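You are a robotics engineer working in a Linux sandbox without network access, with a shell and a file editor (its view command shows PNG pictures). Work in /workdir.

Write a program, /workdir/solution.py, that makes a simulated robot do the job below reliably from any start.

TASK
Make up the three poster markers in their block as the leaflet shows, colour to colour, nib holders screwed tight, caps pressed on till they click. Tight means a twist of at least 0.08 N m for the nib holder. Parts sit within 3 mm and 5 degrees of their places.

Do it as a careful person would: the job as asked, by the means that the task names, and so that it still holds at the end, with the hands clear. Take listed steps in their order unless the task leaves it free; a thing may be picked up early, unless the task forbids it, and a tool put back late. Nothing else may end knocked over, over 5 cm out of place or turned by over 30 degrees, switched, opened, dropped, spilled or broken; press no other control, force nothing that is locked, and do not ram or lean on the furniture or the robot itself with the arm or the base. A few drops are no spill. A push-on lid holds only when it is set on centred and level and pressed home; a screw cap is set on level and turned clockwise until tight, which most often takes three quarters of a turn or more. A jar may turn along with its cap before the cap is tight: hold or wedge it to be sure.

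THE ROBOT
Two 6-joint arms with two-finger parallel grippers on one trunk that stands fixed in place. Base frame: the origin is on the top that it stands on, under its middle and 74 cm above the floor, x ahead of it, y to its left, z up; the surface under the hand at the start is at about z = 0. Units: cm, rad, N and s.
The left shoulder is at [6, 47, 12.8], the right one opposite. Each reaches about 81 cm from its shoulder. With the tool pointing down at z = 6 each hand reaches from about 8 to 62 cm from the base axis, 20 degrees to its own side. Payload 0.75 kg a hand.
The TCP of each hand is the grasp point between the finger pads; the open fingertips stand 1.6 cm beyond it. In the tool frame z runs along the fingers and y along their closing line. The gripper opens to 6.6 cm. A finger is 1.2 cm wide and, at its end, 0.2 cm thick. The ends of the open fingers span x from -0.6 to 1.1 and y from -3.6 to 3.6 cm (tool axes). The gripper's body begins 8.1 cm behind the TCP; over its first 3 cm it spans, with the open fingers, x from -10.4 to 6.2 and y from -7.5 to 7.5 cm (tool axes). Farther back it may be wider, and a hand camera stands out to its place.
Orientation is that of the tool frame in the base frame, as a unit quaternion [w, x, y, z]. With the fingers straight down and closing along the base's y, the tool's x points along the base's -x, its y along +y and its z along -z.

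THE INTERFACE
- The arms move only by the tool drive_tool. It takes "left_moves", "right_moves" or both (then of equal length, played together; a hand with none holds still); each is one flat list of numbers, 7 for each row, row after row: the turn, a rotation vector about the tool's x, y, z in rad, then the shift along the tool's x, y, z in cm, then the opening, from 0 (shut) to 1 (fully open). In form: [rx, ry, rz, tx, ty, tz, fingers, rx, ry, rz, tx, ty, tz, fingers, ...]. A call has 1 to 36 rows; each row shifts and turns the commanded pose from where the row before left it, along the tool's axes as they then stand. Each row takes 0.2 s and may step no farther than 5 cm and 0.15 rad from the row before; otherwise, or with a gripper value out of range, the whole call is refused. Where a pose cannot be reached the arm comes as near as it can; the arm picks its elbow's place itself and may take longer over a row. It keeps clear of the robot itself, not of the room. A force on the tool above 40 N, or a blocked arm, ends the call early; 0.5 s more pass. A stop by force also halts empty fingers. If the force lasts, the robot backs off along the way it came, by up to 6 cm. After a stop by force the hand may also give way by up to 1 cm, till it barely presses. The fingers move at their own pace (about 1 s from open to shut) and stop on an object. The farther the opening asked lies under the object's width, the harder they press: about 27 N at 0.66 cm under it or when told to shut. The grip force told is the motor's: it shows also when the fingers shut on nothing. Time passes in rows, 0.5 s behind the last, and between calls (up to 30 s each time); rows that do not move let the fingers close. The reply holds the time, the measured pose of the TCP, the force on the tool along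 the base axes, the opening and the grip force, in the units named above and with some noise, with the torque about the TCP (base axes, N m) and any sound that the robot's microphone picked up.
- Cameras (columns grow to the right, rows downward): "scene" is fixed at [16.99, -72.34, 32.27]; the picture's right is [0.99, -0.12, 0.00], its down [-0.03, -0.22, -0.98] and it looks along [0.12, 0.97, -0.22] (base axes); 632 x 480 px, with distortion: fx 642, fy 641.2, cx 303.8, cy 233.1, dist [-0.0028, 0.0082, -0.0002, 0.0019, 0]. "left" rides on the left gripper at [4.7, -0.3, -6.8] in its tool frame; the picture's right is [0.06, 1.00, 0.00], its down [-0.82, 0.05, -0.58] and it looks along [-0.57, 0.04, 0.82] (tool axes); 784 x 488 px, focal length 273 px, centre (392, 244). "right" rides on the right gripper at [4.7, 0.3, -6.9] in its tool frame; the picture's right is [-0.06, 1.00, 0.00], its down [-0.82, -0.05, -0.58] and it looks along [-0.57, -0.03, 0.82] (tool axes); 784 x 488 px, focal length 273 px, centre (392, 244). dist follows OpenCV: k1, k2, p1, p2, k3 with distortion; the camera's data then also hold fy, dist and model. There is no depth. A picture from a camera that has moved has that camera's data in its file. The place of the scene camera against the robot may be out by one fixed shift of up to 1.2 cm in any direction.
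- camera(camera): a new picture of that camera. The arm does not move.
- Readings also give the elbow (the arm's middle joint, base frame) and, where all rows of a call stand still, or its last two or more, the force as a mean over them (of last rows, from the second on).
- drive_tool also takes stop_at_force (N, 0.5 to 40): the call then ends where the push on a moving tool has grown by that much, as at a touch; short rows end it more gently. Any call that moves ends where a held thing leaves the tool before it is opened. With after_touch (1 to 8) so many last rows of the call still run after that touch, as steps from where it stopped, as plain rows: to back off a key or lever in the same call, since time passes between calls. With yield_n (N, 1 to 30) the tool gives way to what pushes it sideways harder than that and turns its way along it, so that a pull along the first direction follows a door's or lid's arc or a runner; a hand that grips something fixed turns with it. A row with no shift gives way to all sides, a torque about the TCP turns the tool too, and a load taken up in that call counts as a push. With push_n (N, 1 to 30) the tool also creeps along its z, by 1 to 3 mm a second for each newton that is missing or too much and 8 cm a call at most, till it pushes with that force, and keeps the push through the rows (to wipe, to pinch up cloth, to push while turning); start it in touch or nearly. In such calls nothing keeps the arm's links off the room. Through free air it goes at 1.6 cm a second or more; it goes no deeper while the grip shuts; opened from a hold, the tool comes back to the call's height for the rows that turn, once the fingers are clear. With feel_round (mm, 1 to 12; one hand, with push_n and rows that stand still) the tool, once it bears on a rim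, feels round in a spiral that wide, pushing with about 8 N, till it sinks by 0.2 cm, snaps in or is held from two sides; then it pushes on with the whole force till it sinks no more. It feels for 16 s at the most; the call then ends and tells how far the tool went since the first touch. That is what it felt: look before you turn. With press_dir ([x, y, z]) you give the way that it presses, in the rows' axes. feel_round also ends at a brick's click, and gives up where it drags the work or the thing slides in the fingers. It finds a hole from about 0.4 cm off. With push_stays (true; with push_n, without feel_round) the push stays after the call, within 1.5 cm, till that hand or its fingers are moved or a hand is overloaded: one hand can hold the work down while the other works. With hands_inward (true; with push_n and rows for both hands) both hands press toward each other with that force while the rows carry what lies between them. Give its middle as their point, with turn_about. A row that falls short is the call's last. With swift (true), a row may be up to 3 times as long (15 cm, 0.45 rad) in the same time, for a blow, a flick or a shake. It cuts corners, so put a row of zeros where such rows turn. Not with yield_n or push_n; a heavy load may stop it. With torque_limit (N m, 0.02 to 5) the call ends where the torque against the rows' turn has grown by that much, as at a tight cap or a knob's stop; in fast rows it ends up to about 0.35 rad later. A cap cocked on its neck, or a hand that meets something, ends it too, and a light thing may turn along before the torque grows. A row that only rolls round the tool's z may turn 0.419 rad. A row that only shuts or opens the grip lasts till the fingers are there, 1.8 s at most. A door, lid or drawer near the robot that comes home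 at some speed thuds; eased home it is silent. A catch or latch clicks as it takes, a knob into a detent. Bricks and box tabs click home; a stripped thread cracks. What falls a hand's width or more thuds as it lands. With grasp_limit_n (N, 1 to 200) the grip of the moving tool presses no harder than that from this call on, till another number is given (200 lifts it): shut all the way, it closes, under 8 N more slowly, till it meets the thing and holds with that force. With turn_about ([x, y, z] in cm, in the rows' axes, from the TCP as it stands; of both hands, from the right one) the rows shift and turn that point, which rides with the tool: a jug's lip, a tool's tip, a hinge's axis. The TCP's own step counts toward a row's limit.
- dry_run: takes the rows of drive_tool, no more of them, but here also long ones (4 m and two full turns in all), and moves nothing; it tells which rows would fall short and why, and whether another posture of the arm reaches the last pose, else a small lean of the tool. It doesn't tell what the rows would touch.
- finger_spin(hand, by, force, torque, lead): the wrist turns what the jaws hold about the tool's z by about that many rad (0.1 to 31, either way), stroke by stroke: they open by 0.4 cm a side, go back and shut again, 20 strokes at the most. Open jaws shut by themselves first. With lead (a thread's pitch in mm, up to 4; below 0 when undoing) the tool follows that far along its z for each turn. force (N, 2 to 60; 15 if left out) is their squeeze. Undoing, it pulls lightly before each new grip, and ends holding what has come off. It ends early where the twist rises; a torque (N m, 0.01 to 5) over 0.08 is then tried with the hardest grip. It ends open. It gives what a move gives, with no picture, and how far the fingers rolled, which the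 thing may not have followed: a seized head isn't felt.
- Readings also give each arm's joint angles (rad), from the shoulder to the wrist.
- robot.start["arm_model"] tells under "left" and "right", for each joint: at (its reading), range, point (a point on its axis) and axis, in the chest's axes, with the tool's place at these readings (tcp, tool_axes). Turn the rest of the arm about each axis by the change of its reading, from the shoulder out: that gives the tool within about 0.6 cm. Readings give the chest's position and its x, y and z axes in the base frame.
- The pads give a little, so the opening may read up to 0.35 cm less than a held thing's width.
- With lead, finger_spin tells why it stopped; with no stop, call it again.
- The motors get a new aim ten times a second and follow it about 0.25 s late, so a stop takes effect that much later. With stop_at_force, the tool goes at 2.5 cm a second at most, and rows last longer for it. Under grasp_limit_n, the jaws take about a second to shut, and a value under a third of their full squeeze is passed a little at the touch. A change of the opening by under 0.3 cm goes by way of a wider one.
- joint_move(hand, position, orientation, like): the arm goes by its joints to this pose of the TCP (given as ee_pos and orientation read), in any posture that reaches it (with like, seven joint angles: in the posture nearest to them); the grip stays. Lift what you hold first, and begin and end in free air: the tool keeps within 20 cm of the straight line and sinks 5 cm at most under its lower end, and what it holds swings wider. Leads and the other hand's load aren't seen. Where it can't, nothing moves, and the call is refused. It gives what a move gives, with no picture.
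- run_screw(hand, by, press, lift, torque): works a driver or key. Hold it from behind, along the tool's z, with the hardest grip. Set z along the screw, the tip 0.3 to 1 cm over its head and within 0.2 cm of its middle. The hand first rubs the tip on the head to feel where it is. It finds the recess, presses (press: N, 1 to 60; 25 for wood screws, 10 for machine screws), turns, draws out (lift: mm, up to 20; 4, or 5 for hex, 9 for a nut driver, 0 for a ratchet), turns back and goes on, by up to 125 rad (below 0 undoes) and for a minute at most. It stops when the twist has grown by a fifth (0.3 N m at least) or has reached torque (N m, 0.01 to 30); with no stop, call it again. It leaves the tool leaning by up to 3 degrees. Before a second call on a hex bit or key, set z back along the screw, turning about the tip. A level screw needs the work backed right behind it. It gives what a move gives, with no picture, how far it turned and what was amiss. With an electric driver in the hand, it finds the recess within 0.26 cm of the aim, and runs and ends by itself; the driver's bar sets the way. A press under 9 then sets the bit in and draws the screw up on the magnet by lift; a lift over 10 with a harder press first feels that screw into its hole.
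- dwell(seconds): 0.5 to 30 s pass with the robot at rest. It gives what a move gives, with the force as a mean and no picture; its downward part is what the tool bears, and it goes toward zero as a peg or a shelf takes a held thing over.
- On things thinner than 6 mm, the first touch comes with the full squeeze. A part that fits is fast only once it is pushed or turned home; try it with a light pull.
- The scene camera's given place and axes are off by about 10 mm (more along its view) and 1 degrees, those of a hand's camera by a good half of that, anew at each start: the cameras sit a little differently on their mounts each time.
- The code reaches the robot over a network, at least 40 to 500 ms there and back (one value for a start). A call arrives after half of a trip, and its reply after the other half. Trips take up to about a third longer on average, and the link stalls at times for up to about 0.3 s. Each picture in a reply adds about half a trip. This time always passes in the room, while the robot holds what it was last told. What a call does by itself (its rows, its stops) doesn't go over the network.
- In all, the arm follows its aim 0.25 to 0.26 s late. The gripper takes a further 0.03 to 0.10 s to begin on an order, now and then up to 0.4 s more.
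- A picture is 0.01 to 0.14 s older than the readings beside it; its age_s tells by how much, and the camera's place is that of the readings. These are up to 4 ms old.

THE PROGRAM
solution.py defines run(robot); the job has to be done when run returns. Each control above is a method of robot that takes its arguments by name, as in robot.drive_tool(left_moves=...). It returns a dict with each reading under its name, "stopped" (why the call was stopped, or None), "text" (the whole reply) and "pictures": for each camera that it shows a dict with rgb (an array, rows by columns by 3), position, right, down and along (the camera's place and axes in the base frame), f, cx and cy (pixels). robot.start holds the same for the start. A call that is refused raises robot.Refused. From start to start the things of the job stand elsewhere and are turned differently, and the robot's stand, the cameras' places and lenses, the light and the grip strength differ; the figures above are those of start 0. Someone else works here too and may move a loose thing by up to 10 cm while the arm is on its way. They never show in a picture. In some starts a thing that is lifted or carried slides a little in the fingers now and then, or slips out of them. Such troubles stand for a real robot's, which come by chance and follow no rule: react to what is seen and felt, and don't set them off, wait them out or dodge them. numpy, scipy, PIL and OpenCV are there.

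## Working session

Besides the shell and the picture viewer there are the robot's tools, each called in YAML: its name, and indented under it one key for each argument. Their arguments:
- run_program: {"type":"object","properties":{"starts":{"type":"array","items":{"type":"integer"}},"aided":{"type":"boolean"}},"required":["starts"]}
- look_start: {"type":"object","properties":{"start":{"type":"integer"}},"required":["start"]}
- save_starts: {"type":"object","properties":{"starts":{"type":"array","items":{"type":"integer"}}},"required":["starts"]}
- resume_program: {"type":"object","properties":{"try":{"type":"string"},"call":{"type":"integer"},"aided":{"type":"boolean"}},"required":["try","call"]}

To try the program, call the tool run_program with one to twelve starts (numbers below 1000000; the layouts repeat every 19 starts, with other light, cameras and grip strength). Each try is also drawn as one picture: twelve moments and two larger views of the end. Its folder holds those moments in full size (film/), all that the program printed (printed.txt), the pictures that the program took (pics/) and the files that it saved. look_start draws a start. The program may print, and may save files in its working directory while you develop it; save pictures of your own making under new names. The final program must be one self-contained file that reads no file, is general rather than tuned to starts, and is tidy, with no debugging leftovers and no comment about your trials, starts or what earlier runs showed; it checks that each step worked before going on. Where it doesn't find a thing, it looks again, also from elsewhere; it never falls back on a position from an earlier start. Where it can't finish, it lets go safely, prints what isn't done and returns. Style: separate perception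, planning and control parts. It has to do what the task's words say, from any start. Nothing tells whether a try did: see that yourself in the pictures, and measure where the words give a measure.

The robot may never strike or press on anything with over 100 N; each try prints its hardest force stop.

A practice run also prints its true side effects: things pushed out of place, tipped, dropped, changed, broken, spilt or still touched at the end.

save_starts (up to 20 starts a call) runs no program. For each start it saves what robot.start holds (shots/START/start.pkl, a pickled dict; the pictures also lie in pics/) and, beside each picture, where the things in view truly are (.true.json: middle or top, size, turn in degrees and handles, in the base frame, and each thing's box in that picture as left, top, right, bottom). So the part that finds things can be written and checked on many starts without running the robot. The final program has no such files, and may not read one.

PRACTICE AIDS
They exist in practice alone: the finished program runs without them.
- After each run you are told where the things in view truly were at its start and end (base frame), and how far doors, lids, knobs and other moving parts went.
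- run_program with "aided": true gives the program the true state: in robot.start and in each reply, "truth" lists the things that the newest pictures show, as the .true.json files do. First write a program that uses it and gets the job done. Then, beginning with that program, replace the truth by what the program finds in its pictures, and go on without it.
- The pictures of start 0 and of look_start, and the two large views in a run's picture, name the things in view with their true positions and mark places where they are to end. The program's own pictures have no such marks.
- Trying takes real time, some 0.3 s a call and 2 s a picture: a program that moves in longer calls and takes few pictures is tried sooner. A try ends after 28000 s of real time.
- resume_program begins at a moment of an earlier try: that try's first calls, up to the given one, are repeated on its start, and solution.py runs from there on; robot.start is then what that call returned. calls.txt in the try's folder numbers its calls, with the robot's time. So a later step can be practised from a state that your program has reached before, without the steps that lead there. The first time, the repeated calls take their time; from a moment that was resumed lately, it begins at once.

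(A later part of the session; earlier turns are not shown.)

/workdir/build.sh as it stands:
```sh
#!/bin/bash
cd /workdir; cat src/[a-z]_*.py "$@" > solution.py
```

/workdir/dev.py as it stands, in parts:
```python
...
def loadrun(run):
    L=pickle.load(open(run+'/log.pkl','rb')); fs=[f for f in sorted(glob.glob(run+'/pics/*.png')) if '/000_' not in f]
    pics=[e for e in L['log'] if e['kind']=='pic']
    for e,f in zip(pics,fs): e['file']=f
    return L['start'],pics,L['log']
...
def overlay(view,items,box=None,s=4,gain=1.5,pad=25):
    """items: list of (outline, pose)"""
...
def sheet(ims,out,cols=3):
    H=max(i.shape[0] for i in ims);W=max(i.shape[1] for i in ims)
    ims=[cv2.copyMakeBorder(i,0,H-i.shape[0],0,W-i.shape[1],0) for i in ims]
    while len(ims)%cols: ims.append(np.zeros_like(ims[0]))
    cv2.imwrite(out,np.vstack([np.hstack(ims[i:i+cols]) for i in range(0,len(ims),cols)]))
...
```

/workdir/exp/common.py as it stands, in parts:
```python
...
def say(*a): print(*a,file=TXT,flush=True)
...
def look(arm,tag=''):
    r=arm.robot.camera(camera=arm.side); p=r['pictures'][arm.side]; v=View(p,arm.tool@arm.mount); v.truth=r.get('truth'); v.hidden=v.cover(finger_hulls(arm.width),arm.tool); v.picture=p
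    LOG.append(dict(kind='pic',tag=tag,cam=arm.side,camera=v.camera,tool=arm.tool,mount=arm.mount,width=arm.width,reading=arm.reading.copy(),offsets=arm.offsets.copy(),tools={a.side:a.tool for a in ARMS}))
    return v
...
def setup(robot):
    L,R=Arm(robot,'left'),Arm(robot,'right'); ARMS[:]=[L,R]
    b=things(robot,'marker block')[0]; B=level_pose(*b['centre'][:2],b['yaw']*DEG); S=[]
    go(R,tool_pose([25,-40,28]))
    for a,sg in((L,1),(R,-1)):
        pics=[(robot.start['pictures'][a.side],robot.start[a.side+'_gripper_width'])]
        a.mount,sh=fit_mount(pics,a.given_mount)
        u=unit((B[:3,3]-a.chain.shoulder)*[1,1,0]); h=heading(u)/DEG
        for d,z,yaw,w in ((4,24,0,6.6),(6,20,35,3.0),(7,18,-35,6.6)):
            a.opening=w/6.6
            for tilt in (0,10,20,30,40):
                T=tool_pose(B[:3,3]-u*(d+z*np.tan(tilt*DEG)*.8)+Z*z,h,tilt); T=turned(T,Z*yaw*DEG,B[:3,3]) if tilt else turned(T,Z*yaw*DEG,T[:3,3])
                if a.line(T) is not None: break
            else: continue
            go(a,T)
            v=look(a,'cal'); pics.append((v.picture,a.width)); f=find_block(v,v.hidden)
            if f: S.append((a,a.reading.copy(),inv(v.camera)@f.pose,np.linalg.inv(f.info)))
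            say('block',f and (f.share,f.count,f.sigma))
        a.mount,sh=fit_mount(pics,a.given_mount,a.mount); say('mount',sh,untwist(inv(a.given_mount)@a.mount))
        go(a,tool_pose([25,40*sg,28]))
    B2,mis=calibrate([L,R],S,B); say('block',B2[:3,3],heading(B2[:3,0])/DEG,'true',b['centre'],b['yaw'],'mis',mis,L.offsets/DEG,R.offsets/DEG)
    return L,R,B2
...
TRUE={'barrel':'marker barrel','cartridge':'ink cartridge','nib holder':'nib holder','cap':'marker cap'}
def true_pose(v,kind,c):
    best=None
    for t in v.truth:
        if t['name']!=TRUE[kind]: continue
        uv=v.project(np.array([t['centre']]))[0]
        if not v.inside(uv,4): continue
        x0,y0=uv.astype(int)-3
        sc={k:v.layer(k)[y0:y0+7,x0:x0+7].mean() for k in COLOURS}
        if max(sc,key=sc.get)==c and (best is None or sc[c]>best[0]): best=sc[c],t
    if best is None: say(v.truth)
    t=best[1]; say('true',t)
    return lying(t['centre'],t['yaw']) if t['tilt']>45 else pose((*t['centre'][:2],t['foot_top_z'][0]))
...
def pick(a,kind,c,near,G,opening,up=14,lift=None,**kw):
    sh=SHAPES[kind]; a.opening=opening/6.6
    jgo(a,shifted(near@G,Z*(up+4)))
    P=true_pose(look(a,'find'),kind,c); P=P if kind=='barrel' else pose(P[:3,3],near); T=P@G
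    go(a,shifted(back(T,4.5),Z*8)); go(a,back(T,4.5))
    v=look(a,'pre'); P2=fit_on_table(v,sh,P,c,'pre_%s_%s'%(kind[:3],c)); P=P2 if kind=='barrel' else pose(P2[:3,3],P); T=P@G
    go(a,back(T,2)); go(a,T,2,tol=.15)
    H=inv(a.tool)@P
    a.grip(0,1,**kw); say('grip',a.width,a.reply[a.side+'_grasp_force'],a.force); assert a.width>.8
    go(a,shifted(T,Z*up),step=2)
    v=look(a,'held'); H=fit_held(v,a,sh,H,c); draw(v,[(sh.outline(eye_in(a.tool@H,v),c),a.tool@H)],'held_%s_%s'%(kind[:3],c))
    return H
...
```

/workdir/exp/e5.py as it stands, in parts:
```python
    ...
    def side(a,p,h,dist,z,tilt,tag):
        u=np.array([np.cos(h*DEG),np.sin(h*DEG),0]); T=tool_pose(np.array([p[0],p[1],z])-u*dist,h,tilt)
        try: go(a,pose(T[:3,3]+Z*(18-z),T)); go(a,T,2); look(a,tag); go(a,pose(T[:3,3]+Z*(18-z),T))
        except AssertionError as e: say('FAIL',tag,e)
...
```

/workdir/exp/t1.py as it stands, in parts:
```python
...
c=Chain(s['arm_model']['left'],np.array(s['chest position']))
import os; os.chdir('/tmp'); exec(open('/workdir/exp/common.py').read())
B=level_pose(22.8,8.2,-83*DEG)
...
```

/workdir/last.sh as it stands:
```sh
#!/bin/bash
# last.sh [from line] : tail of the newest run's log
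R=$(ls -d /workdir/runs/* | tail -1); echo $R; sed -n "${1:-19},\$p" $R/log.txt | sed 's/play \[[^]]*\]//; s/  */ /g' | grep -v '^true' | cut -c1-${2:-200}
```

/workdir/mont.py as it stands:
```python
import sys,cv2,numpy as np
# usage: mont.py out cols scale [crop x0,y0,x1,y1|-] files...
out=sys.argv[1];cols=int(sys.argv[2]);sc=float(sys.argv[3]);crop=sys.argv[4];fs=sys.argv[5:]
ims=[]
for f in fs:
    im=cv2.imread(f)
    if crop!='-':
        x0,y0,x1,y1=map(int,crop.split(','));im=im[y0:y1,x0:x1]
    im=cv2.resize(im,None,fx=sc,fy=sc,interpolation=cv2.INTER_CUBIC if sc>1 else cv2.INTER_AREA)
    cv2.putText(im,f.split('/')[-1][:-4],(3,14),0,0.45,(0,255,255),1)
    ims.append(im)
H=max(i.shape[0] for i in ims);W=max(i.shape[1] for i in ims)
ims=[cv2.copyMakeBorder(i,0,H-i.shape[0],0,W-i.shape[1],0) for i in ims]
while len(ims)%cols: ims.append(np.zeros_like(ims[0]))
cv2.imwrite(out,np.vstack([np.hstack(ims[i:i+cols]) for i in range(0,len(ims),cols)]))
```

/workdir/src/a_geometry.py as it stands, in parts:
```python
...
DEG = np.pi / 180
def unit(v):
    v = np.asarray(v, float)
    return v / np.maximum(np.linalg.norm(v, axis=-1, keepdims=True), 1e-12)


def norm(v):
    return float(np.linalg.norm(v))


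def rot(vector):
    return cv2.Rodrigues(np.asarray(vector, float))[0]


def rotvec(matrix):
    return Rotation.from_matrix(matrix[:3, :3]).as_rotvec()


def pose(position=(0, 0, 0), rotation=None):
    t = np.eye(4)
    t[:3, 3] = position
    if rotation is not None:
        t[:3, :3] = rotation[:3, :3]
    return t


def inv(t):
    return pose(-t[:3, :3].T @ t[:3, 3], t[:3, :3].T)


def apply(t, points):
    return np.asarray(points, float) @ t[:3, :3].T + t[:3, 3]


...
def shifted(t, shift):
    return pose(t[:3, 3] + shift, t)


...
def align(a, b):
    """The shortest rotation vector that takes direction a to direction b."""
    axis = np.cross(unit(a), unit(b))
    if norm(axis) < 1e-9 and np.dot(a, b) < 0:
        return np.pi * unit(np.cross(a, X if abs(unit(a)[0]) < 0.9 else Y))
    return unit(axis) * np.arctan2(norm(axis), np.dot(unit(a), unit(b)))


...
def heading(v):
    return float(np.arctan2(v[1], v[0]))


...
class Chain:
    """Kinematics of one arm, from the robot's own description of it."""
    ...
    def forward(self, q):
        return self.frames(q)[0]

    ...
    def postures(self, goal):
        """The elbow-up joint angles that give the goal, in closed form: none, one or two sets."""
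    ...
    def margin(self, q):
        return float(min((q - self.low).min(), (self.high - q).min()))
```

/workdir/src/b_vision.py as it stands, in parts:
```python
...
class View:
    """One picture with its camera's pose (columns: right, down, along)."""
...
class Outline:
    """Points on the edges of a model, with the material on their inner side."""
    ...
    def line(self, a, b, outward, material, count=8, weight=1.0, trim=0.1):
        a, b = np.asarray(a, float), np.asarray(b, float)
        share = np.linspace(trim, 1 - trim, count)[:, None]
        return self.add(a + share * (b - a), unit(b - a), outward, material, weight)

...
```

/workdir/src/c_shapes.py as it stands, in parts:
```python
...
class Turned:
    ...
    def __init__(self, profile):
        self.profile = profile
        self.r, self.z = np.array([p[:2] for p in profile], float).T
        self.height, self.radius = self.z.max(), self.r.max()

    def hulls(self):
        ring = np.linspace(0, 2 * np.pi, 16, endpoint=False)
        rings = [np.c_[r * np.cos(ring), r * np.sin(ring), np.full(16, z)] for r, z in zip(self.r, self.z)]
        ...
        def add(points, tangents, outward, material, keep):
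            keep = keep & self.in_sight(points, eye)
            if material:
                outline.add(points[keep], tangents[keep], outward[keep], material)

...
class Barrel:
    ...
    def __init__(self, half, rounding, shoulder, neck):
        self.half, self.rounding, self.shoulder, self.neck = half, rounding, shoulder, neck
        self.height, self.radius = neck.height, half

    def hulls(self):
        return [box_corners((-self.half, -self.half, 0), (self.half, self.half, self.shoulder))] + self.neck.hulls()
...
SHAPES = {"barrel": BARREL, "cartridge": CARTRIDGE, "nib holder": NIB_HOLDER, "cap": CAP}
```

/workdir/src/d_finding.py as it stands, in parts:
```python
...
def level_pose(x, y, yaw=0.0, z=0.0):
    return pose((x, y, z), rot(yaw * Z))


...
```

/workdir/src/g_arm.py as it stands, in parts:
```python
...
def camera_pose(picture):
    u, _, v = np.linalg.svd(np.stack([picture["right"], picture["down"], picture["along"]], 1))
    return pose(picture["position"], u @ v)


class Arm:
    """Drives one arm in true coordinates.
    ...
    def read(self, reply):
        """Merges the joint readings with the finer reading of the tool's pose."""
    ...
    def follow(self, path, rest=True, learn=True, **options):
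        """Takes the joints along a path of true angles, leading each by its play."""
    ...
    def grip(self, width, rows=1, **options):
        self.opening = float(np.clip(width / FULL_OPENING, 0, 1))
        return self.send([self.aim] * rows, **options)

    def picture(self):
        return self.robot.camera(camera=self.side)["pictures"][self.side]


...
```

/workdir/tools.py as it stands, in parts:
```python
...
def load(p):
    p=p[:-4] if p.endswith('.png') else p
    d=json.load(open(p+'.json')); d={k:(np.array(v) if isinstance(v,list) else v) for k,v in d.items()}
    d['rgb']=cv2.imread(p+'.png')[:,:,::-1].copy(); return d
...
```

```bash
cd /workdir && python3 - <<'E'
s=open('exp/common.py').read()
s=s.replace("    if best is None: say(v.truth)\n","    if kind=='cartridge' or best is None: best=0,min((t for t in v.truth if t['name']==TRUE[kind]),key=lambda t:norm(t['centre'][:2]-near[:2,3]))\n")
s=s.replace("def true_pose(v,kind,c):","def true_pose(v,kind,c,near):").replace("true_pose(look(a,'find'),kind,c)","true_pose(look(a,'find'),kind,c,near)")
open('exp/common.py','w').write(s)
E
./build.sh exp/common.py exp/e8.py
```

```text
(no output)
```

resume_program:
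  try: "011_start26"
  call: 43
  aided: true

```text
start 26: the program crashed; ended at 115 s after 11 calls; force stops 0; side effects: poster ink green is still touched; picture: runs/013_start26/film.png
truly, at the start (base frame, cm): marker block middle [22.8, 8.2, 1.7], turned -83.0 degrees; marker barrel middle [20.0, 33.6, 1.1], turned -115.0 degrees; ink cartridge middle [33.1, -14.7, 6.4], turned -86.0 degrees; marker barrel middle [25.8, 22.0, 1.1], turned -84.0 degrees; ink cartridge middle [33.4, -19.2, 6.4], turned -86.0 degrees; marker barrel middle [32.5, 28.4, 1.1], turned -102.0 degrees; ink cartridge middle [32.7, -10.2, 6.4], turned -86.0 degrees; nib holder middle [7.0, 9.7, 2.7], turned -151.0 degrees; marker cap middle [36.0, 3.3, 1.6], turned -167.0 degrees; nib holder middle [23.2, -8.9, 2.7], turned -66.0 degrees; marker cap middle [26.4, -23.6, 1.6], turned 154.0 degrees; nib holder middle [40.2, -19.2, 2.7], turned -16.0 degrees; marker cap middle [35.3, -1.2, 1.6], turned -9.0 degrees; marker leaflet middle [51.9, 16.7, 13.3], turned -95.0 degrees; cartridge holder middle [33.1, -14.7, 2.0], turned -86.0 degrees; memo cube middle [31.0, -32.0, 2.5], turned -94.0 degrees
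truly, at the end (base frame, cm): marker block middle [22.8, 8.2, 1.7], turned -83.0 degrees; marker barrel middle [20.0, 33.6, 1.1], turned -115.0 degrees; ink cartridge middle [33.0, -14.7, 6.4], turned -86.0 degrees; marker barrel middle [25.8, 22.0, 1.1], turned -84.0 degrees; ink cartridge middle [33.4, -19.2, 6.4], turned -86.0 degrees; marker barrel middle [23.5, 2.0, 5.9], turned -173.0 degrees; ink cartridge middle [32.8, -10.2, 18.2], turned -86.0 degrees; nib holder middle [7.0, 9.7, 2.7], turned -151.0 degrees; marker cap middle [36.0, 3.3, 1.6], turned -167.0 degrees; nib holder middle [23.2, -8.9, 2.7], turned -66.0 degrees; marker cap middle [26.4, -23.6, 1.6], turned 154.0 degrees; nib holder middle [40.2, -19.2, 2.7], turned -16.0 degrees; marker cap middle [35.3, -1.2, 1.6], turned -9.0 degrees; cartridge holder middle [33.0, -14.7, 2.0], turned -86.0 degrees; memo cube middle [31.0, -32.0, 2.5], turned -94.0 degrees; memo cube middle [21.5, -31.5, 2.5], turned -87.0 degrees
Traceback (most recent call last):
  File "solution.py", line 904, in run
    go(a,T)
    ~~^^^^^
  File "solution.py", line 784, in go
    path=arm.line(T,step); assert path is not None,('unreachable',T)
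                                  ^^^^^^^^^^^^^^^^
AssertionError: ('unreachable', array([[-0.34, -0.94, -0.02, 26.39],
       [-0.94,  0.34, -0.04,  2.51],
       [ 0.04,  0.  , -1.  , 24.45],
       [ 0.  ,  0.  ,  0.  ,  1.  ]]))
```

```bash
cd /workdir && ./last.sh 1 260
```

```text
/workdir/runs/013_start26
jgo [32.85 -9.94 28.5 ] [ 0.94 0.42 0.78 0. 1.94 -0.1 ] [ 0.01 0.02 -0.01 -0.01 0.01 0. ] 
right go 0 [32.85 -9.94 25. ] err [ 0.09 0.05 -0.58] [-0.84 0.24 0.07] F [-2.1 -2.4 -4.2] 
right go 0 [32.85 -9.94 17. ] err [ 0.21 -0.06 -0.32] [-0.08 -0.02 -0.28] F [3.9 4.4 2.2] 
fit green [ 0.04 0.26 -0.14] [ 0.03 -0.03 0.03] share 0.26 23 sig [0.1 0.11 0.08]
right go 0 [32.89 -9.68 14.36] err [ 0.03 -0.03 -0.16] [-0.04 0.08 -0.06] F [ 0.4 0.3 -0.5] 
right go 0 [32.89 -9.68 12.36] err [-0.11 0.07 0.19] [-0.09 0.02 -0.16] F [-1.2 -0.6 0.3] 
right go 1 [32.89 -9.68 12.36] err [ 0.08 0.05 -0.05] [0.03 0.07 0.31] F [-0.5 -1.2 -1.5] 
grip 1.12 32.9 [-0.4 0.3 0.6]
right go 0 [32.89 -9.68 24.36] err [ 0.04 0.05 -0.08] [-0.37 0.17 0.02] F [5. 8.5 5.3] 
held green [-0.1 -0.01 0.1 ] [ 0.02 -2.43 -0.13] share 0.19 10 sig [0.16 0.03 0.17] [0.43 4.01 2.22]
```

```bash
cd /workdir && R=runs/013_start26; python3 mont.py view/m.png 2 1.5 560,100,1060,620 $R/pre_car_green.jpg $R/held_car_green.jpg
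```

```text
(no output)
```

View /workdir/view/m.png

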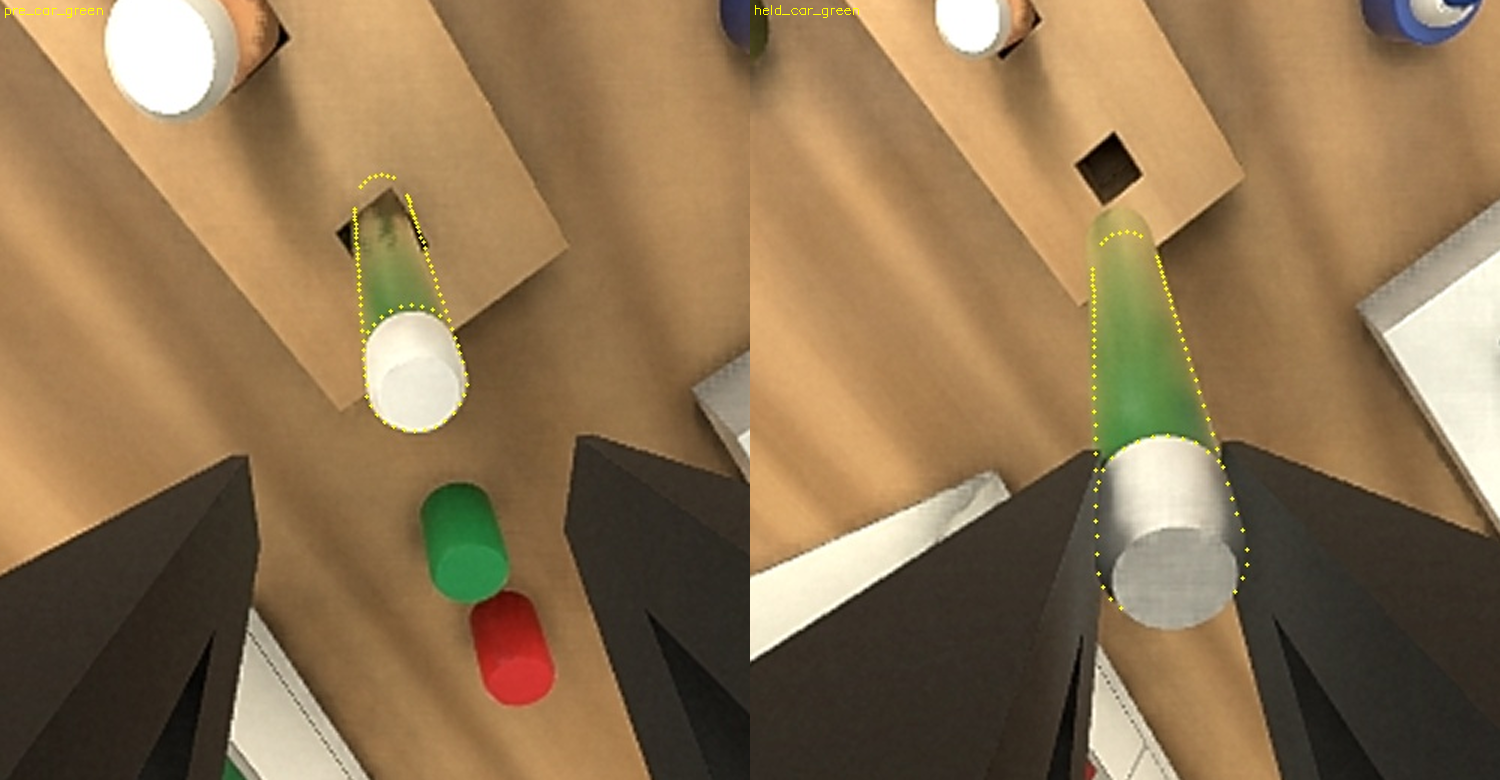

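```bash
cd /workdir
cat >> dev.py <<'E'
def truth_of(n):
    out=[]
    for f in glob.glob('/workdir/shots/%d/pics/*.true.json'%n):
        for t in json.load(open(f))['things']:
            if 'centre' in t and not any(o['name']==t['name'] and o['centre']==t['centre'] for o in out): out.append(t)
    return out
E
cat > exp/t2.py <<'E'
from dev import *
for n in range(19):
    T=truth_of(n); b=[t for t in T if t['name']=='marker block']
    cnt={k:sum(t['name']==k for t in T) for k in ('marker barrel','ink cartridge','nib holder','marker cap','marker leaflet','cartridge holder')}
    if not b: print(n,'no block'); continue
    b=b[0]; B=level_pose(*b['centre'][:2],b['yaw']*DEG)
    d=[[round(norm(apply(B,[s*6.2,0,0])[:2]-[6,sg*47])) for s in (-1,0,1)] for sg in (1,-1)]
    lf=[(t['centre'][:2],t['yaw']) for t in T if t['name']=='marker leaflet']
    print(n,b['centre'][:2],b['yaw'],'L',d[0],'R',d[1],'best',np.min(d,0).max(),list(cnt.values()),lf,sorted({t['name'] for t in T}-set(cnt)-{'marker block','memo cube'}))
E
./py exp/t2.py; python3 mont.py view/m.png 5 .4 - $(for n in $(seq 0 18); do echo shots/$n/pics/000_scene.png; done)
```

```text
0 [24.8, 9.0] 165.0 L [47, 42, 39] R [60, 59, 59] best 47 [3, 3, 3, 3, 0, 1] [] []
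1 [33.0, 8.1] -88.0 L [42, 47, 53] R [67, 61, 56] best 53 [3, 3, 3, 3, 0, 1] [] []
2 [28.5, 4.0] 128.0 L [55, 49, 42] R [53, 56, 59] best 53 [3, 3, 3, 3, 0, 1] [] []
3 [27.3, 15.3] -21.0 L [33, 38, 43] R [66, 66, 66] best 43 [3, 3, 3, 3, 0, 1] [] []
4 [26.7, -7.9] -71.0 L [52, 59, 65] R [49, 44, 40] best 49 [3, 3, 3, 3, 0, 1] [] []
5 [14.6, -2.6] -71.0 L [44, 50, 56] R [51, 45, 40] best 45 [3, 3, 3, 3, 0, 1] [] []
6 [20.0, 17.5] -52.0 L [27, 33, 39] R [70, 66, 62] best 39 [3, 3, 3, 3, 0, 1] [] []
7 [22.8, 8.2] -83.0 L [36, 42, 48] R [63, 58, 52] best 48 [3, 3, 3, 3, 1, 1] [([51.9, 16.7], -95.0)] []
8 [39.3, 9.0] -4.0 L [46, 51, 55] R [63, 65, 68] best 55 [3, 3, 3, 3, 0, 1] [] []
9 [26.9, 16.7] -19.0 L [32, 37, 42] R [67, 67, 67] best 42 [3, 3, 3, 3, 1, 1] [([62.3, -2.1], -92.0)] []
10 [13.8, 1.5] 92.0 L [52, 46, 40] R [43, 49, 55] best 46 [3, 3, 3, 3, 0, 1] [] []
11 [12.0, 13.0] 178.0 L [36, 35, 34] R [61, 60, 60] best 36 [3, 3, 3, 3, 1, 1] [([57.7, 0.2], -89.0)] []
12 [19.4, -1.1] 5.0 L [49, 50, 51] R [46, 48, 50] best 50 [3, 3, 3, 3, 0, 1] [] []
13 [27.5, 6.9] 164.0 L [50, 46, 41] R [59, 58, 58] best 50 [3, 3, 3, 3, 0, 1] [] []
14 [28.6, 13.5] 165.0 L [45, 40, 36] R [65, 65, 64] best 45 [3, 3, 3, 3, 1, 1] [([51.7, 16.0], -92.0)] []
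15 [27.9, 10.7] -174.0 L [45, 42, 40] R [65, 62, 59] best 45 [3, 3, 3, 3, 0, 1] [] []
16 [14.4, 1.2] -77.0 L [40, 47, 53] R [55, 49, 43] best 47 [3, 3, 3, 3, 1, 1] [([55.1, -7.2], -99.0)] []
17 [33.5, 3.1] 82.0 L [57, 52, 47] R [51, 57, 63] best 52 [3, 3, 3, 3, 0, 1] [] []
18 [12.5, -22.2] -65.0 L [64, 70, 75] R [31, 26, 21] best 31 [3, 3, 3, 3, 0, 1] [] []
```

View /workdir/view/m.png

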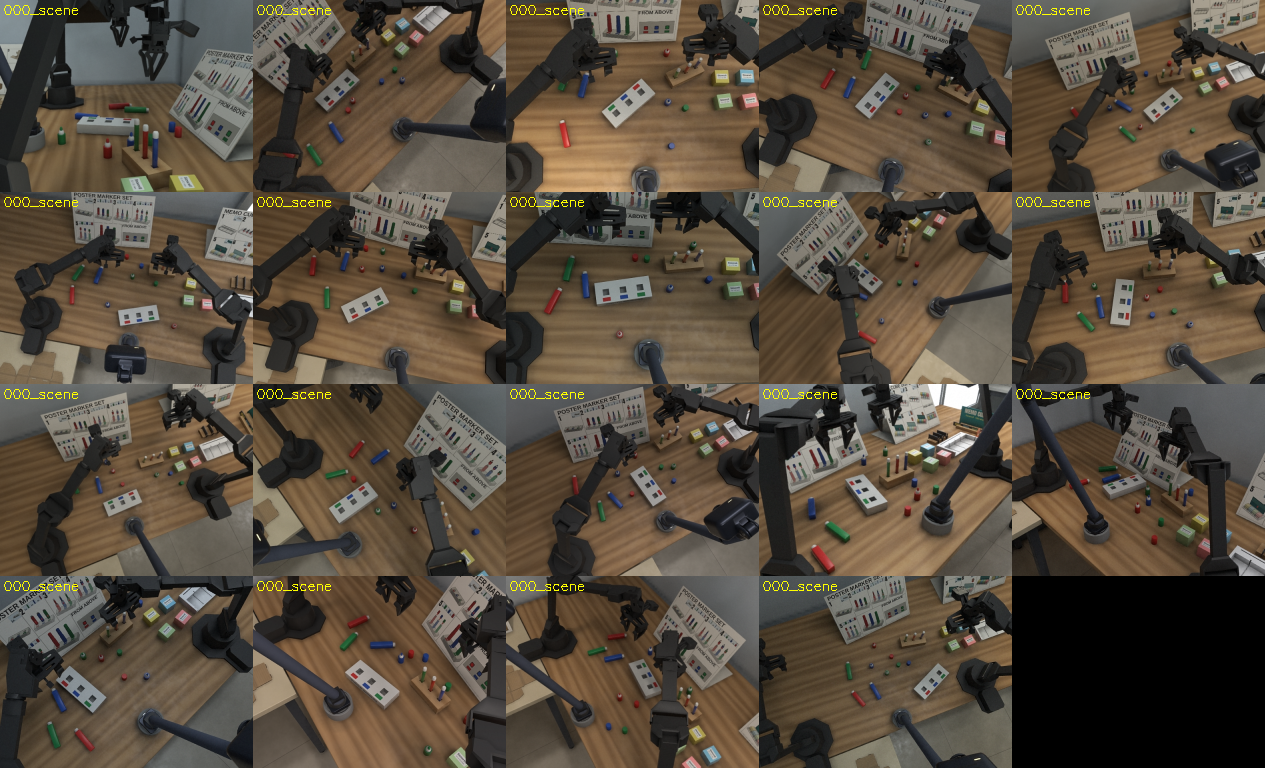

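```bash
cd /workdir && cat > src/f_planning.py <<'E'


# ======================================================================
# Planning: free room, grips, routes and the way of a part to its place
# ======================================================================

HANGING = np.diag([-1.0, 1.0, -1.0])
APPROACH = 4.5
TILTS = (0, 12, 24, 35, 45, 52, 60, 90, 120, 128, 135, 145)


def tool_pose(position, azimuth=0.0, tilt=0.0):
    """Fingers down, then swung by tilt so that they point along the azimuth."""
    return pose(position, rot(azimuth * Z) @ rot(-tilt * Y) @ HANGING)


def backed(tool, distance):
    return tool @ pose(-distance * Z)


def shell(low, high, spacing=1.7):
    """Points on the faces of a box."""
    axes = [np.linspace(a, b, int(np.ceil((b - a) / spacing)) + 1) for a, b in zip(low, high)]
    points = np.stack(np.meshgrid(*axes), -1).reshape(-1, 3)
    return points[((points == low) | (points == high)).any(1)]


def balls(points, radius):
    points = np.atleast_2d(points)
    return np.c_[points, np.full(len(points), radius)]


HAND_BOXES = (((-2.2, -7.5, -10.5), (2.2, 7.5, -7.6)), ((-3.6, -2.5, -14.0), (3.0, 2.5, -9.0)),
              ((2.0, -1.1, -9.7), (6.2, 1.1, -7.7)), ((-10.4, -2.4, -14.0), (-5.5, 2.4, -9.6)),
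              ((-11.5, -2.4, -12.8), (-10.4, 2.4, -11.4)))
HAND_BODY = np.vstack([balls(shell(*box), 0.7) for box in HAND_BOXES] + [balls(np.outer([-15, -17.5, -20], Z), 4.3)])
FINGER_SECTIONS = ((1.6, -0.4, 1.0, 0.2), (0.8, -0.6, 1.1, 0.55), (-0.4, -0.9, 1.3, 1.1), (-1.7, -1.3, 1.6, 1.65),
                   (-3.0, -1.8, 2.0, 2.2), (-4.2, -2.2, 2.6, 2.5), (-5.5, -2.6, 2.9, 2.6), (-6.7, -2.3, 2.5, 2.6))
FINGER = np.array([[x, y, z] for z, low, high, thick in FINGER_SECTIONS
                   for x in np.linspace(low, high, 3 if z > -2 else 5) for y in (0.1 * (1.6 - z), thick)])


def hand_balls(opening):
    finger = FINGER + opening / 2 * Y
    return np.vstack([HAND_BODY, balls(finger, 0.3), balls(finger * [1, -1, 1], 0.3)])


def part_balls(shape, frame):
    """Balls that fill a part, in the frame that the part's pose is given in."""
    heights = np.linspace(shape.radius, shape.height - shape.radius, 7)
    return balls(apply(frame, np.outer(heights, Z)), shape.radius + 0.2)


def solid(frame, half, rounding=0.0):
    """A box about the frame's origin, its edges along z rounded outward."""
    return inv(frame), np.asarray(half, float), rounding


def part_solids(shape, frame):
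    return [solid(frame @ pose((low + high) / 2 * Z), (half, half, (high - low) / 2), rounding)
            for low, high, half, rounding in shape.pieces]


def rod(a, b, radius):
    return solid(pose((a + b) / 2, rot(align(Z, b - a))), (0, 0, norm(b - a) / 2), radius)


def arm_solids(chain, q):
    tool, joints, _ = chain.frames(q)
    boxes = HAND_BOXES + (((-2.6, -6, -7.6), (2.9, 6, 1.6)), ((-4, -4, -23), (4, 4, -14)))
    return ([solid(tool @ pose(np.add(a, b) / 2), np.subtract(b, a) / 2 + 1.5) for a, b in boxes]
            + [rod(joints[1], joints[2], 7.5), rod(joints[2], joints[4], 6)])


def robot_solids(chains):
    mast = [rod(0 * Z, 5 * Z, 5.0), rod(0 * Z, 12 * Z, 3.6), rod(10 * Z, np.array([-12.0, 0, 55]), 3.5)]
    feet = [chain.shoulder * [1, 1, 0] for chain in chains]
    return mast + [rod(foot, foot + height * Z, radius) for foot in feet for height, radius in ((1.5, 10.5), (17, 7.0))]


class Room:
    """The table and all that stands on it."""

    def __init__(self, solids):
        self.solids = solids
        frames = np.array([s[0] for s in solids])
        self.turns, self.shifts = frames[:, :3, :3].transpose(0, 2, 1), frames[:, None, :3, 3]
        self.halves = np.array([s[1] for s in solids])[:, None]
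        self.roundings = np.array([s[2] for s in solids])[:, None]

    def plus(self, solids):
        return Room(self.solids + solids)

    def distances(self, points, which=slice(None)):
        d = np.abs(points @ self.turns[which] + self.shifts[which]) - self.halves[which]
        out = np.maximum(d, 0)
        flat = np.hypot(out[..., 0], out[..., 1]) + np.minimum(np.maximum(d[..., 0], d[..., 1]), 0) - self.roundings[which]
        return np.hypot(np.maximum(flat, 0), out[..., 2]) + np.minimum(np.maximum(flat, d[..., 2]), 0)

    def clearance(self, frame, local, table=True):
        """How far balls, given in a frame, stay from everything; more than 4 cm counts as 4."""
        points, radii = apply(frame, local[:, :3]), local[:, 3]
        middle = points.mean(0, keepdims=True)
        near = self.distances(middle)[:, 0] < (np.linalg.norm(points - middle, axis=1) + radii).max() + 4
        least = min((self.distances(points, near) - radii).min(), 4.0) if near.any() else 4.0
        return float(min(least, (points[:, 2] - radii).min()) if table else least)

    def arm_clearance(self, chain, q, hand, table=True):
        tool, joints, _ = chain.frames(q)
        forearm = balls(joints[2] + np.outer(np.linspace(0.3, 1, 6), joints[4] - joints[2]), 4.0)
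        return min(self.clearance(tool, hand, table), self.clearance(np.eye(4), forearm))


def posture(chain, tool):
    """Joint angles for a pose, clear of the joints' ends and of a straight wrist, or None."""
    for q in chain.postures(tool):
        if q[4] > 0.25 and q[2] > 0.2 and chain.margin(q) > 0.07:
            return q
    return None


def strain(q):
    """How awkward a posture is."""
    return 2.5 * max(0.6 - q[2], 0) + 4 * max(0.6 - q[4], 0) + 0.15 * abs(q[3]) + 0.05 * abs(q[5]) + 0.3 * max(q[2] - 2.2, 0)


def crowding(clearance):
    return 3.0 * max(1 - clearance / 1.3, 0) ** 2


def home_posture(chain):
    side = np.sign(chain.shoulder[1])
    return posture(chain, tool_pose(chain.shoulder * [1, 1, 0] + [22, -6 * side, 29], -0.25 * side, 15 * DEG))


def joint_steps(chain, a, b, spacing):
    ends = [chain.frames(q)[0] for q in (a, (a + b) / 2, b)]
    length = sum(norm(v[:3, 3] - u[:3, 3]) + 14 * norm(rotvec(inv(u) @ v)) for u, v in zip(ends, ends[1:]))
    count = int(max(length, 10 * np.abs(b - a).max()) / spacing) + 1
    return [a + (b - a) * k / count for k in range(1, count + 1)], length


def route(chain, start, goal, room, hand):
    """Joint waypoints from one posture to another that keep clear of everything, or None."""
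    def raised(q, lift):
        tool = chain.forward(q)
        inward = unit((chain.shoulder - tool[:3, 3]) * [1, 1, 0])
        for pull in (0, 0.5, 1.0) if lift else ():
            found = posture(chain, shifted(tool, lift * (Z + pull * inward)))
            if found is not None and np.abs(found - q).max() < 1.6:
                return [found]
        return []

    ends = [(chain.forward(q)[:3, 3], room.arm_clearance(chain, q, hand)) for q in (start, goal)]
    known = {}

    def free(a, b):
        key = (a.tobytes(), b.tobytes())
        if key not in known:
            steps = joint_steps(chain, a, b, 1.6)[0]
            known[key] = all(room.arm_clearance(chain, q, hand) > min(2.0, *(
                gap - 0.15 + 0.12 * norm(chain.forward(q)[:3, 3] - at) for at, gap in ends)) for q in steps[::3] + steps)
        return known[key]

    home = home_posture(chain)
    lifts = (0, 4, 9, 16)
    outs, ins = [raised(start, lift) for lift in lifts], [raised(goal, lift) for lift in lifts]
    middles = [[]] + [[q] for q in raised((start + goal) / 2, 8) + raised((start + goal) / 2, 16)] + [[home]]
    middles += [[np.r_[home[:3], start[3:]], np.r_[home[:3], goal[3:]]]]
    middles += [[np.r_[start[0], home[1:3], start[3:]], np.r_[goal[0], home[1:3], goal[3:]]]]
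    ways = [[start, *a, *m, *b, goal] for a in outs for m in middles for b in ins]
    ways.sort(key=lambda way: sum(np.abs((b - a) * [3, 3, 2, 1, 1, 0.6]).sum() + 0.1 for a, b in zip(way, way[1:])))
    return next((way[1:] for way in ways if all(free(a, b) for a, b in zip(way, way[1:]))), None)


class Grip:
    """A way to hold a part: how high on it, how far tilted off its axis, and with which side up."""

    def __init__(self, arm, kind, height, tilt, flipped):
        self.arm, self.kind, self.height, self.tilt, self.flipped = arm, kind, height, tilt, flipped
        pad = np.array([0.3 * min(tilt / 20, 1), 0, 0.9 + 0.2 * np.sin(tilt * DEG)])
        self.tool = tool_pose(height * Z, 0, tilt * DEG) @ pose(rotation=rot(np.pi * flipped * Z)) @ pose(-pad)
        self.width = 2 * SHAPES[kind].radius


def grips_for(arms, kind):
    return [Grip(arm, kind, height, tilt, flipped) for arm in arms for height in RULES[kind].heights for tilt in TILTS
            for flipped in (False, True) if tilt or not flipped]


class Stance:
    """One grip on a part that is at one pose."""

    def __init__(self, grip, part, opening, cost):
        self.grip, self.part, self.opening, self.cost = grip, part, opening, cost
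        self.tool = part @ grip.tool


class Rest:
    """A place of a part, as all the poses that look alike, and how high it lifts to get clear of it."""

    def __init__(self, kind, frame, room, rise=2.5, final=False):
        self.kind, self.frame, self.room, self.rise, self.final = kind, frame, room, rise, final
        count = 4 if kind == "barrel" else 24
        if abs(frame[2, 2]) > 0.5:
            self.poses = [frame @ pose(rotation=rot(2 * np.pi * k / count * Z)) for k in range(count)]
        else:
            down = heading(frame[:3, :3].T @ -Z)
            self.poses = [frame @ pose(rotation=rot((down + lean) * Z)) for lean in ((0,) if count == 4 else (0, -0.3, 0.3))]
        self.with_part = room.plus(part_solids(SHAPES[kind], frame))
        self.known = {}

    def stance(self, grip):
        if grip not in self.known:
            self.known[grip] = self.seek(grip)
        return self.known[grip]

    def seek(self, grip):
        chain, rule = grip.arm.chain, RULES[self.kind]
        extra = rule.placing(grip) if self.final else 0.3 * grip.flipped
        lowest = hand_balls(grip.width)
        if extra is None or (apply(self.poses[0] @ grip.tool, lowest[:, :3])[:, 2] - lowest[:, 3]).min() < -0.15:
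            return None
        options = []
        for k, part in enumerate(self.poses):
            tool = part @ grip.tool
            if tool[2, 2] > -0.45 or norm(apply(tool, -20 * Z) - chain.shoulder) > 61:
                continue
            path = [posture(chain, t) for t in (tool, backed(tool, APPROACH), shifted(tool, self.rise * Z))]
            if all(q is not None for q in path) and np.ptp(path, axis=0).max() < 1.3:
                askew = 1.0 if k and len(self.poses) == 3 else 0.0
                options.append((extra + askew + max(strain(q) for q in path), part, path))
        best = None
        for cost, part, path in sorted(options, key=lambda option: option[0]):
            if best and cost >= best.cost:
                break
            for gap, penalty in ((0.5, 0),) if self.final else ((1.1, 0), (0.6, 0.8)):
                hand = hand_balls(grip.width + 2 * gap)
                clear = self.room.arm_clearance(chain, path[0], hand, table=False)
                if clear > 0:
                    halfway = backed(part @ grip.tool, APPROACH / 2)
                    clear = min(clear, self.room.clearance(halfway, hand, table=False),
                                self.room.arm_clearance(chain, path[1], hand), self.room.arm_clearance(chain, path[2], hand))
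                if clear > 0 and self.with_part.clearance(part @ grip.tool, HAND_BODY, table=False) > 0:
                    total = cost + penalty + crowding(clear) + 0.4 * crowding(self.room.clearance(part @ grip.tool, HAND_BODY))
                    if best is None or total < best.cost:
                        best = Stance(grip, part, grip.width + 2 * gap, total)
                if clear > 1.3:
                    break
        return best


def lying_pose(shape, middle, yaw):
    axis = np.array([np.cos(yaw), np.sin(yaw), 0])
    return pose(np.r_[middle[:2], shape.radius] - shape.height / 2 * axis, np.c_[-Z, np.cross(axis, -Z), axis])


def free_spots(room, chains, count=3):
    """Roomy places on the table, first of all where both arms reach."""
    grid = np.stack(np.meshgrid(np.arange(10, 44, 1.5), np.arange(-27, 30, 1.5), [1.0]), -1).reshape(-1, 3)
    space = room.distances(grid).min(0)
    reach = np.max([np.linalg.norm((grid - chain.shoulder)[:, :2], axis=1) for chain in chains], 0)
    score = np.where(space > 3, np.minimum(space, 8) - 0.4 * np.maximum(reach - 54, 0), -np.inf)
    spots = []
    while len(spots) < count and score.max() > -np.inf:
        spots.append(grid[score.argmax()] * [1, 1, 0])
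        score[np.linalg.norm(grid - spots[-1], axis=1) < 8] = -np.inf
    return spots


def stopovers(kind, room, chains):
    """Where and how a part may be put down on its way, to be gripped anew, each with a cost."""
    shape, rests = SHAPES[kind], []
    for spot in free_spots(room, chains):
        frames = [(level_pose(*spot[:2], yaw), 3.0) for yaw in RULES[kind].standing_yaws]
        frames += [(lying_pose(shape, spot, k * np.pi / 6), RULES[kind].laying_cost) for k in range(12)]
        for frame, cost in frames:
            clear = room.clearance(np.eye(4), part_balls(shape, frame), table=False)
            if clear > 1.0:
                rests.append((Rest(kind, frame, room), cost + 0.2 * (4 - clear)))
    return rests


def plan_moves(start, goal, grips, between_rests, refused=()):
    """The cheapest list of (stance to pick, stance to put down) from one rest to another, or None."""
    def move(a, b):
        pairs = [(a.stance(g), b.stance(g)) for g in grips
                 if not (a is start and (g.arm.side, g.tilt, g.flipped) in refused) and a.stance(g) and b.stance(g)]
        return min(((p.cost + q.cost, [(p, q)]) for p, q in pairs), key=lambda m: m[0], default=(np.inf, None))

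    def move_back(a, b):
        pairs = [(a.stance(g), b.stance(g)) for g in grips if b.stance(g) and a.stance(g)]
        return min(((p.cost + q.cost, [(p, q)]) for p, q in pairs), key=lambda m: m[0], default=(np.inf, None))

    best = move(start, goal)
    if best[0] > 4:
        rests = between_rests()
        firsts = [(rest, cost + total, moves) for rest, cost in rests if cost < best[0]
                  for total, moves in [move(start, rest)] if moves]
        for rest, cost, moves in sorted(firsts, key=lambda first: first[1]):
            if cost < best[0]:
                total, last = move_back(rest, goal)
                best = (cost + total, moves + last) if cost + total < best[0] else best
        if best[1] is None:
            lasts = [(rest, cost + total, moves) for rest, cost in rests for total, moves in [move_back(rest, goal)] if moves]
            for a, cost_a, first in sorted(firsts, key=lambda m: m[1])[:8]:
                for b, cost_b, last in sorted(lasts, key=lambda m: m[1])[:8]:
                    total, middle = move(a, b)
                    if cost_a + total + cost_b < best[0]:
                        best = (cost_a + total + cost_b, first + middle + last)
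    return best


class Rule:
    """What sets one kind of part apart when it is put in its place."""

    def __init__(self, foot, mouth, heights, placing, standing_yaws=(0,), laying_cost=5.0):
        self.foot, self.mouth, self.heights, self.placing = foot, mouth, heights, placing
        self.standing_yaws, self.laying_cost = standing_yaws, laying_cost


def tilt_cost(best, per_degree, most):
    return lambda grip: None if grip.tilt > most else abs(grip.tilt - best) * per_degree + 3.0 * grip.flipped


RULES = {"barrel": Rule(0.8, 3.4, (4.8,), tilt_cost(24, 0.03, 60), (0, np.pi / 6, np.pi / 3), 3.2),
         "cartridge": Rule(1.2, 11.0, (10.7,), tilt_cost(24, 0.04, 60), ()),
         "nib holder": Rule(10.1, 12.7, (1.8,), tilt_cost(0, 0.25, 35)),
         "cap": Rule(13.2, 15.4, (1.9,), tilt_cost(0, 0.12, 35))}
E
python3 - <<'E'
s=open('/workdir/src/c_shapes.py').read()
s=s.replace('''        self.height, self.radius = self.z.max(), self.r.max()
''','''        self.height, self.radius = self.z.max(), self.r.max()
        wide = self.z[self.r == self.radius].max()
        self.pieces = [(0, wide, 0, self.radius), (wide, self.height, 0, self.r[self.r < self.radius].max())]
''')
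s=s.replace('''        self.height, self.radius = neck.height, half
''','''        self.height, self.radius = neck.height, half
        self.pieces = [(0, shoulder, half, 0), (shoulder, neck.height, 0, neck.radius)]
''')
open('/workdir/src/c_shapes.py','w').write(s)
E
cat > exp/t3.py <<'E'
from dev import *
st,pics,log=loadrun('runs/011_start26')
ims=[]
for n in (7,9,14,16):
    lf=[t for t in truth_of(n) if t['name']=='marker leaflet'][0]; print(lf)
    s=pickle.load(open('shots/%d/start.pkl'%n,'rb')); p=s['pictures']['scene']; v=View(p,camera_pose(p))
    T=level_pose(*lf['centre'][:2],lf['yaw']*DEG)
    o=Outline()
    for a,b in (((-21,-9.65,0),(21,-9.65,0)),((-21,-9.65,0),(-21,5.6,26.5)),((21,-9.65,0),(21,5.6,26.5)),((-21,5.6,26.5),(21,5.6,26.5)),((-21,-9.65,0),(-21,9.65,0)),((21,-9.65,0),(21,9.65,0))): o.line(a,b,Z,'white',30,trim=0)
    ims.append(overlay(v,[(o,T)],(0,0,632,300),s=1,gain=1.3))
sheet(ims,'view/m.png',2)
E
./py exp/t3.py
```

```text
{'name': 'marker leaflet', 'centre': [51.9, 16.7, 13.3], 'size': [42.0, 19.3, 26.5], 'yaw': -95.0, 'tilt': 0, 'foot_top_z': [0.0, 26.5], 'box': [67, -16, 381, 139]}
{'name': 'marker leaflet', 'centre': [62.3, -2.1, 13.3], 'size': [42.0, 19.3, 26.5], 'yaw': -92.0, 'tilt': 0, 'foot_top_z': [0.0, 26.5], 'box': [198, -16, 455, 149]}
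{'name': 'marker leaflet', 'centre': [51.7, 16.0, 13.3], 'size': [42.0, 19.3, 26.5], 'yaw': -92.0, 'tilt': 0, 'foot_top_z': [0.0, 26.5], 'box': [251, 65, 455, 269]}
{'name': 'marker leaflet', 'centre': [55.1, -7.2, 13.3], 'size': [42.0, 19.3, 26.5], 'yaw': -99.0, 'tilt': 0, 'foot_top_z': [0.0, 26.5], 'box': [422, -17, 634, 315]}
```

View /workdir/view/m.png

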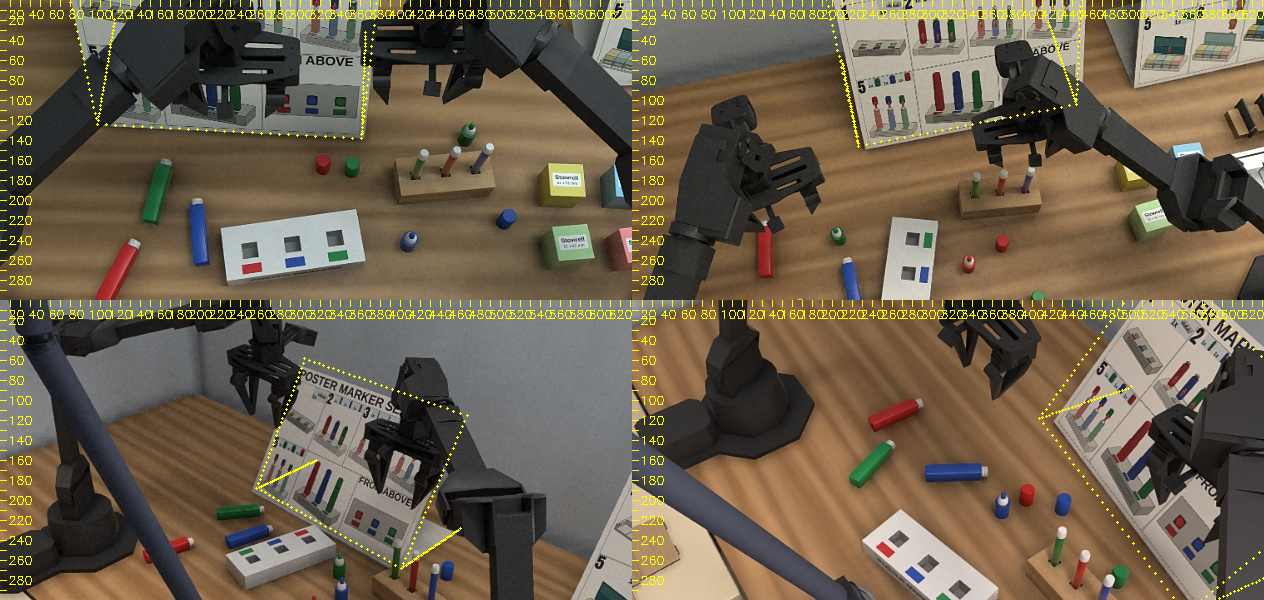

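```bash
cd /workdir && cat > exp/rec.py <<'E'

import pickle, time
np.set_printoptions(precision=2, suppress=True, linewidth=200)
class Recorder:
    "dev only: logs every reply so that a run can be replayed offline"
    def __init__(self,robot):
        self.robot=robot; self.start=robot.start; self.Refused=robot.Refused; self.log=[]; self.txt=open('log.txt','w')
    def say(self,*a): print('[%d]'%len(self.log),*a,file=self.txt,flush=True)
    def __getattr__(self,name):
        def call(**kw):
            r=getattr(self.robot,name)(**kw)
            s=dict(r); s['pictures']={k:{a:b for a,b in p.items() if a!='rgb'} for k,p in r.get('pictures',{}).items()}
            self.log.append((name,kw,s)); return r
        return call
    def dump(self,**kw): pickle.dump(dict(start=self.start,log=self.log,**kw),open('rec.pkl','wb'))
E
cat > exp/e9.py <<'E'
SURVEY=((24,42,28,-90,0),(20,38,28,-90,25),(33,18,26,-90,0),(17,16,28,-90,25),(27,12,27,0,30))
def run(robot):
  robot=Recorder(robot); say=robot.say; shots=[]
  try:
    arms=[Arm(robot,'left'),Arm(robot,'right')]; chains=[a.chain for a in arms]
    base=Room(robot_solids(chains)+[solid(pose((25,0,6)),(25,38,7))])
    def travel(a,q):
        o=arms[1-arms.index(a)]
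        way=route(a.chain,a.q,q,base.plus(arm_solids(o.chain,o.q)),hand_balls(6.6)); path=[a.q]
        for w in way: path+=joint_steps(a.chain,path[-1],w,5.0)[0]
        a.follow(path[1:]); say(a.side,len(way),len(path),a.tool[:3,3]-a.chain.forward(q)[:3,3],a.reply['stopped'])
    def shoot(a):
        p=a.picture(); shots.append(dict(side=a.side,reading=a.reading.copy(),width=a.width,call=len(robot.log))); return p
    travel(arms[1],home_posture(chains[1])); B=None
    for a,sg in zip(arms,(1,-1)):
        pics=[(robot.start['pictures'][a.side],robot.start[a.side+'_gripper_width'])]
        for x,y,z,az,t in SURVEY:
            travel(a,posture(a.chain,tool_pose((x,y*sg,z),az*sg*DEG,t*DEG))); shoot(a)
        b=[t for t in robot.start['truth'] if t['name']=='marker block'][0]; c=np.r_[b['centre'][:2],3.4]
        h=heading(c-a.chain.shoulder)
        for az,t0,w in ((35,25,3.0),(-35,0,6.6)):
            a.opening=w/6.6
            for t in range(t0,60,10):
                T=tool_pose(c,h+az*DEG,t*DEG)@pose((-1,0,-16/np.cos(t*DEG)**.7))
                if posture(a.chain,T) is not None and base.arm_clearance(a.chain,posture(a.chain,T),hand_balls(6.6))>1:
                    travel(a,posture(a.chain,T)); shoot(a); break
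        a.opening=1; travel(a,home_posture(a.chain))
  finally: robot.dump(shots=shots)
E
./build.sh exp/rec.py exp/e9.py; cat > exp/t4.py <<'E'
from dev import *
s=pickle.load(open('/workdir/shots/7/start.pkl','rb'))
exec(open('exp/e9.py').read())
for side,sg in (('left',1),('right',-1)):
    c=Chain(s['arm_model'][side],np.array(s['chest position'])); print(home_posture(c))
    for x,y,z,az,t in SURVEY: print(posture(c,tool_pose((x,y*sg,z),az*sg*DEG,t*DEG)))
for n in range(19):
    s=pickle.load(open('/workdir/shots/%d/start.pkl'%n,'rb')); print(s['left_ee_pos'],s['right_ee_pos'],end=' | ')
E
./py exp/t4.py
```

```text
[ 0.271 -0.581  1.911 -0.005  1.551  0.02 ]
[ 0.271 -0.55   1.903 -0.001  1.789 -1.301]
[ 0.04  -0.717  2.06   0.444  1.761 -1.439]
[ 0.821  0.134  1.295 -0.001  1.713 -0.75 ]
[ 1.117 -0.352  1.819  0.194  1.283 -0.472]
[ 1.266  0.026  1.489 -0.499  1.469  1.277]
[ 0.271 -0.581  1.911 -0.005  1.55   0.02 ]
[ 0.272 -0.55   1.903 -0.001  1.789 -1.3  ]
[ 0.041 -0.717  2.06   0.444  1.76  -1.437]
[ 0.822  0.135  1.294 -0.001  1.713 -0.75 ]
[ 1.118 -0.351  1.819  0.194  1.283 -0.472]
[ 1.266  0.026  1.489 -0.499  1.469  1.277]
[29.55, 19.55, 29.92] [34.61, -7.58, 22.24] | [32.58, 13.96, 22.37] [33.06, -12.64, 22.37] | [32.51, 14.04, 25.38] [37.19, -19.11, 22.38] | [32.34, 26.6, 25.13] [34.84, -6.35, 22.21] | [33.44, 11.74, 22.32] [35.97, -21.36, 22.43] | [31.88, 15.52, 22.38] [33.62, -11.13, 22.3] | [32.2, 26.78, 25.37] [35.3, -3.2, 22.1] | [32.41, 14.43, 27.62] [34.81, -6.8, 24.95] | [33.89, 24.51, 22.46] [34.71, -6.87, 22.2] | [32.1, 32.29, 27.34] [35.28, -3.16, 22.09] | [35.25, 3.76, 22.12] [38.5, -33.48, 22.42] | [35.41, 32.11, 30.1] [28.92, -2.31, 22.22] | [27.53, 9.2, 27.54] [36.49, -20.38, 22.46] | [32.13, 14.92, 22.34] [33.83, -10.46, 22.32] | [29.91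, 19.09, 29.53] [34.67, -7.36, 22.18] | [31.15, 16.81, 24.58] [32.07, -15.13, 22.45] | [27.76, 8.45, 27.33] [36.96, -19.57, 22.44] | [32.73, 13.54, 22.36] [33.57, -11.14, 22.37] | [39.53, 46.95, 20.4] [26.6, -32.35, 33.08] | 
```

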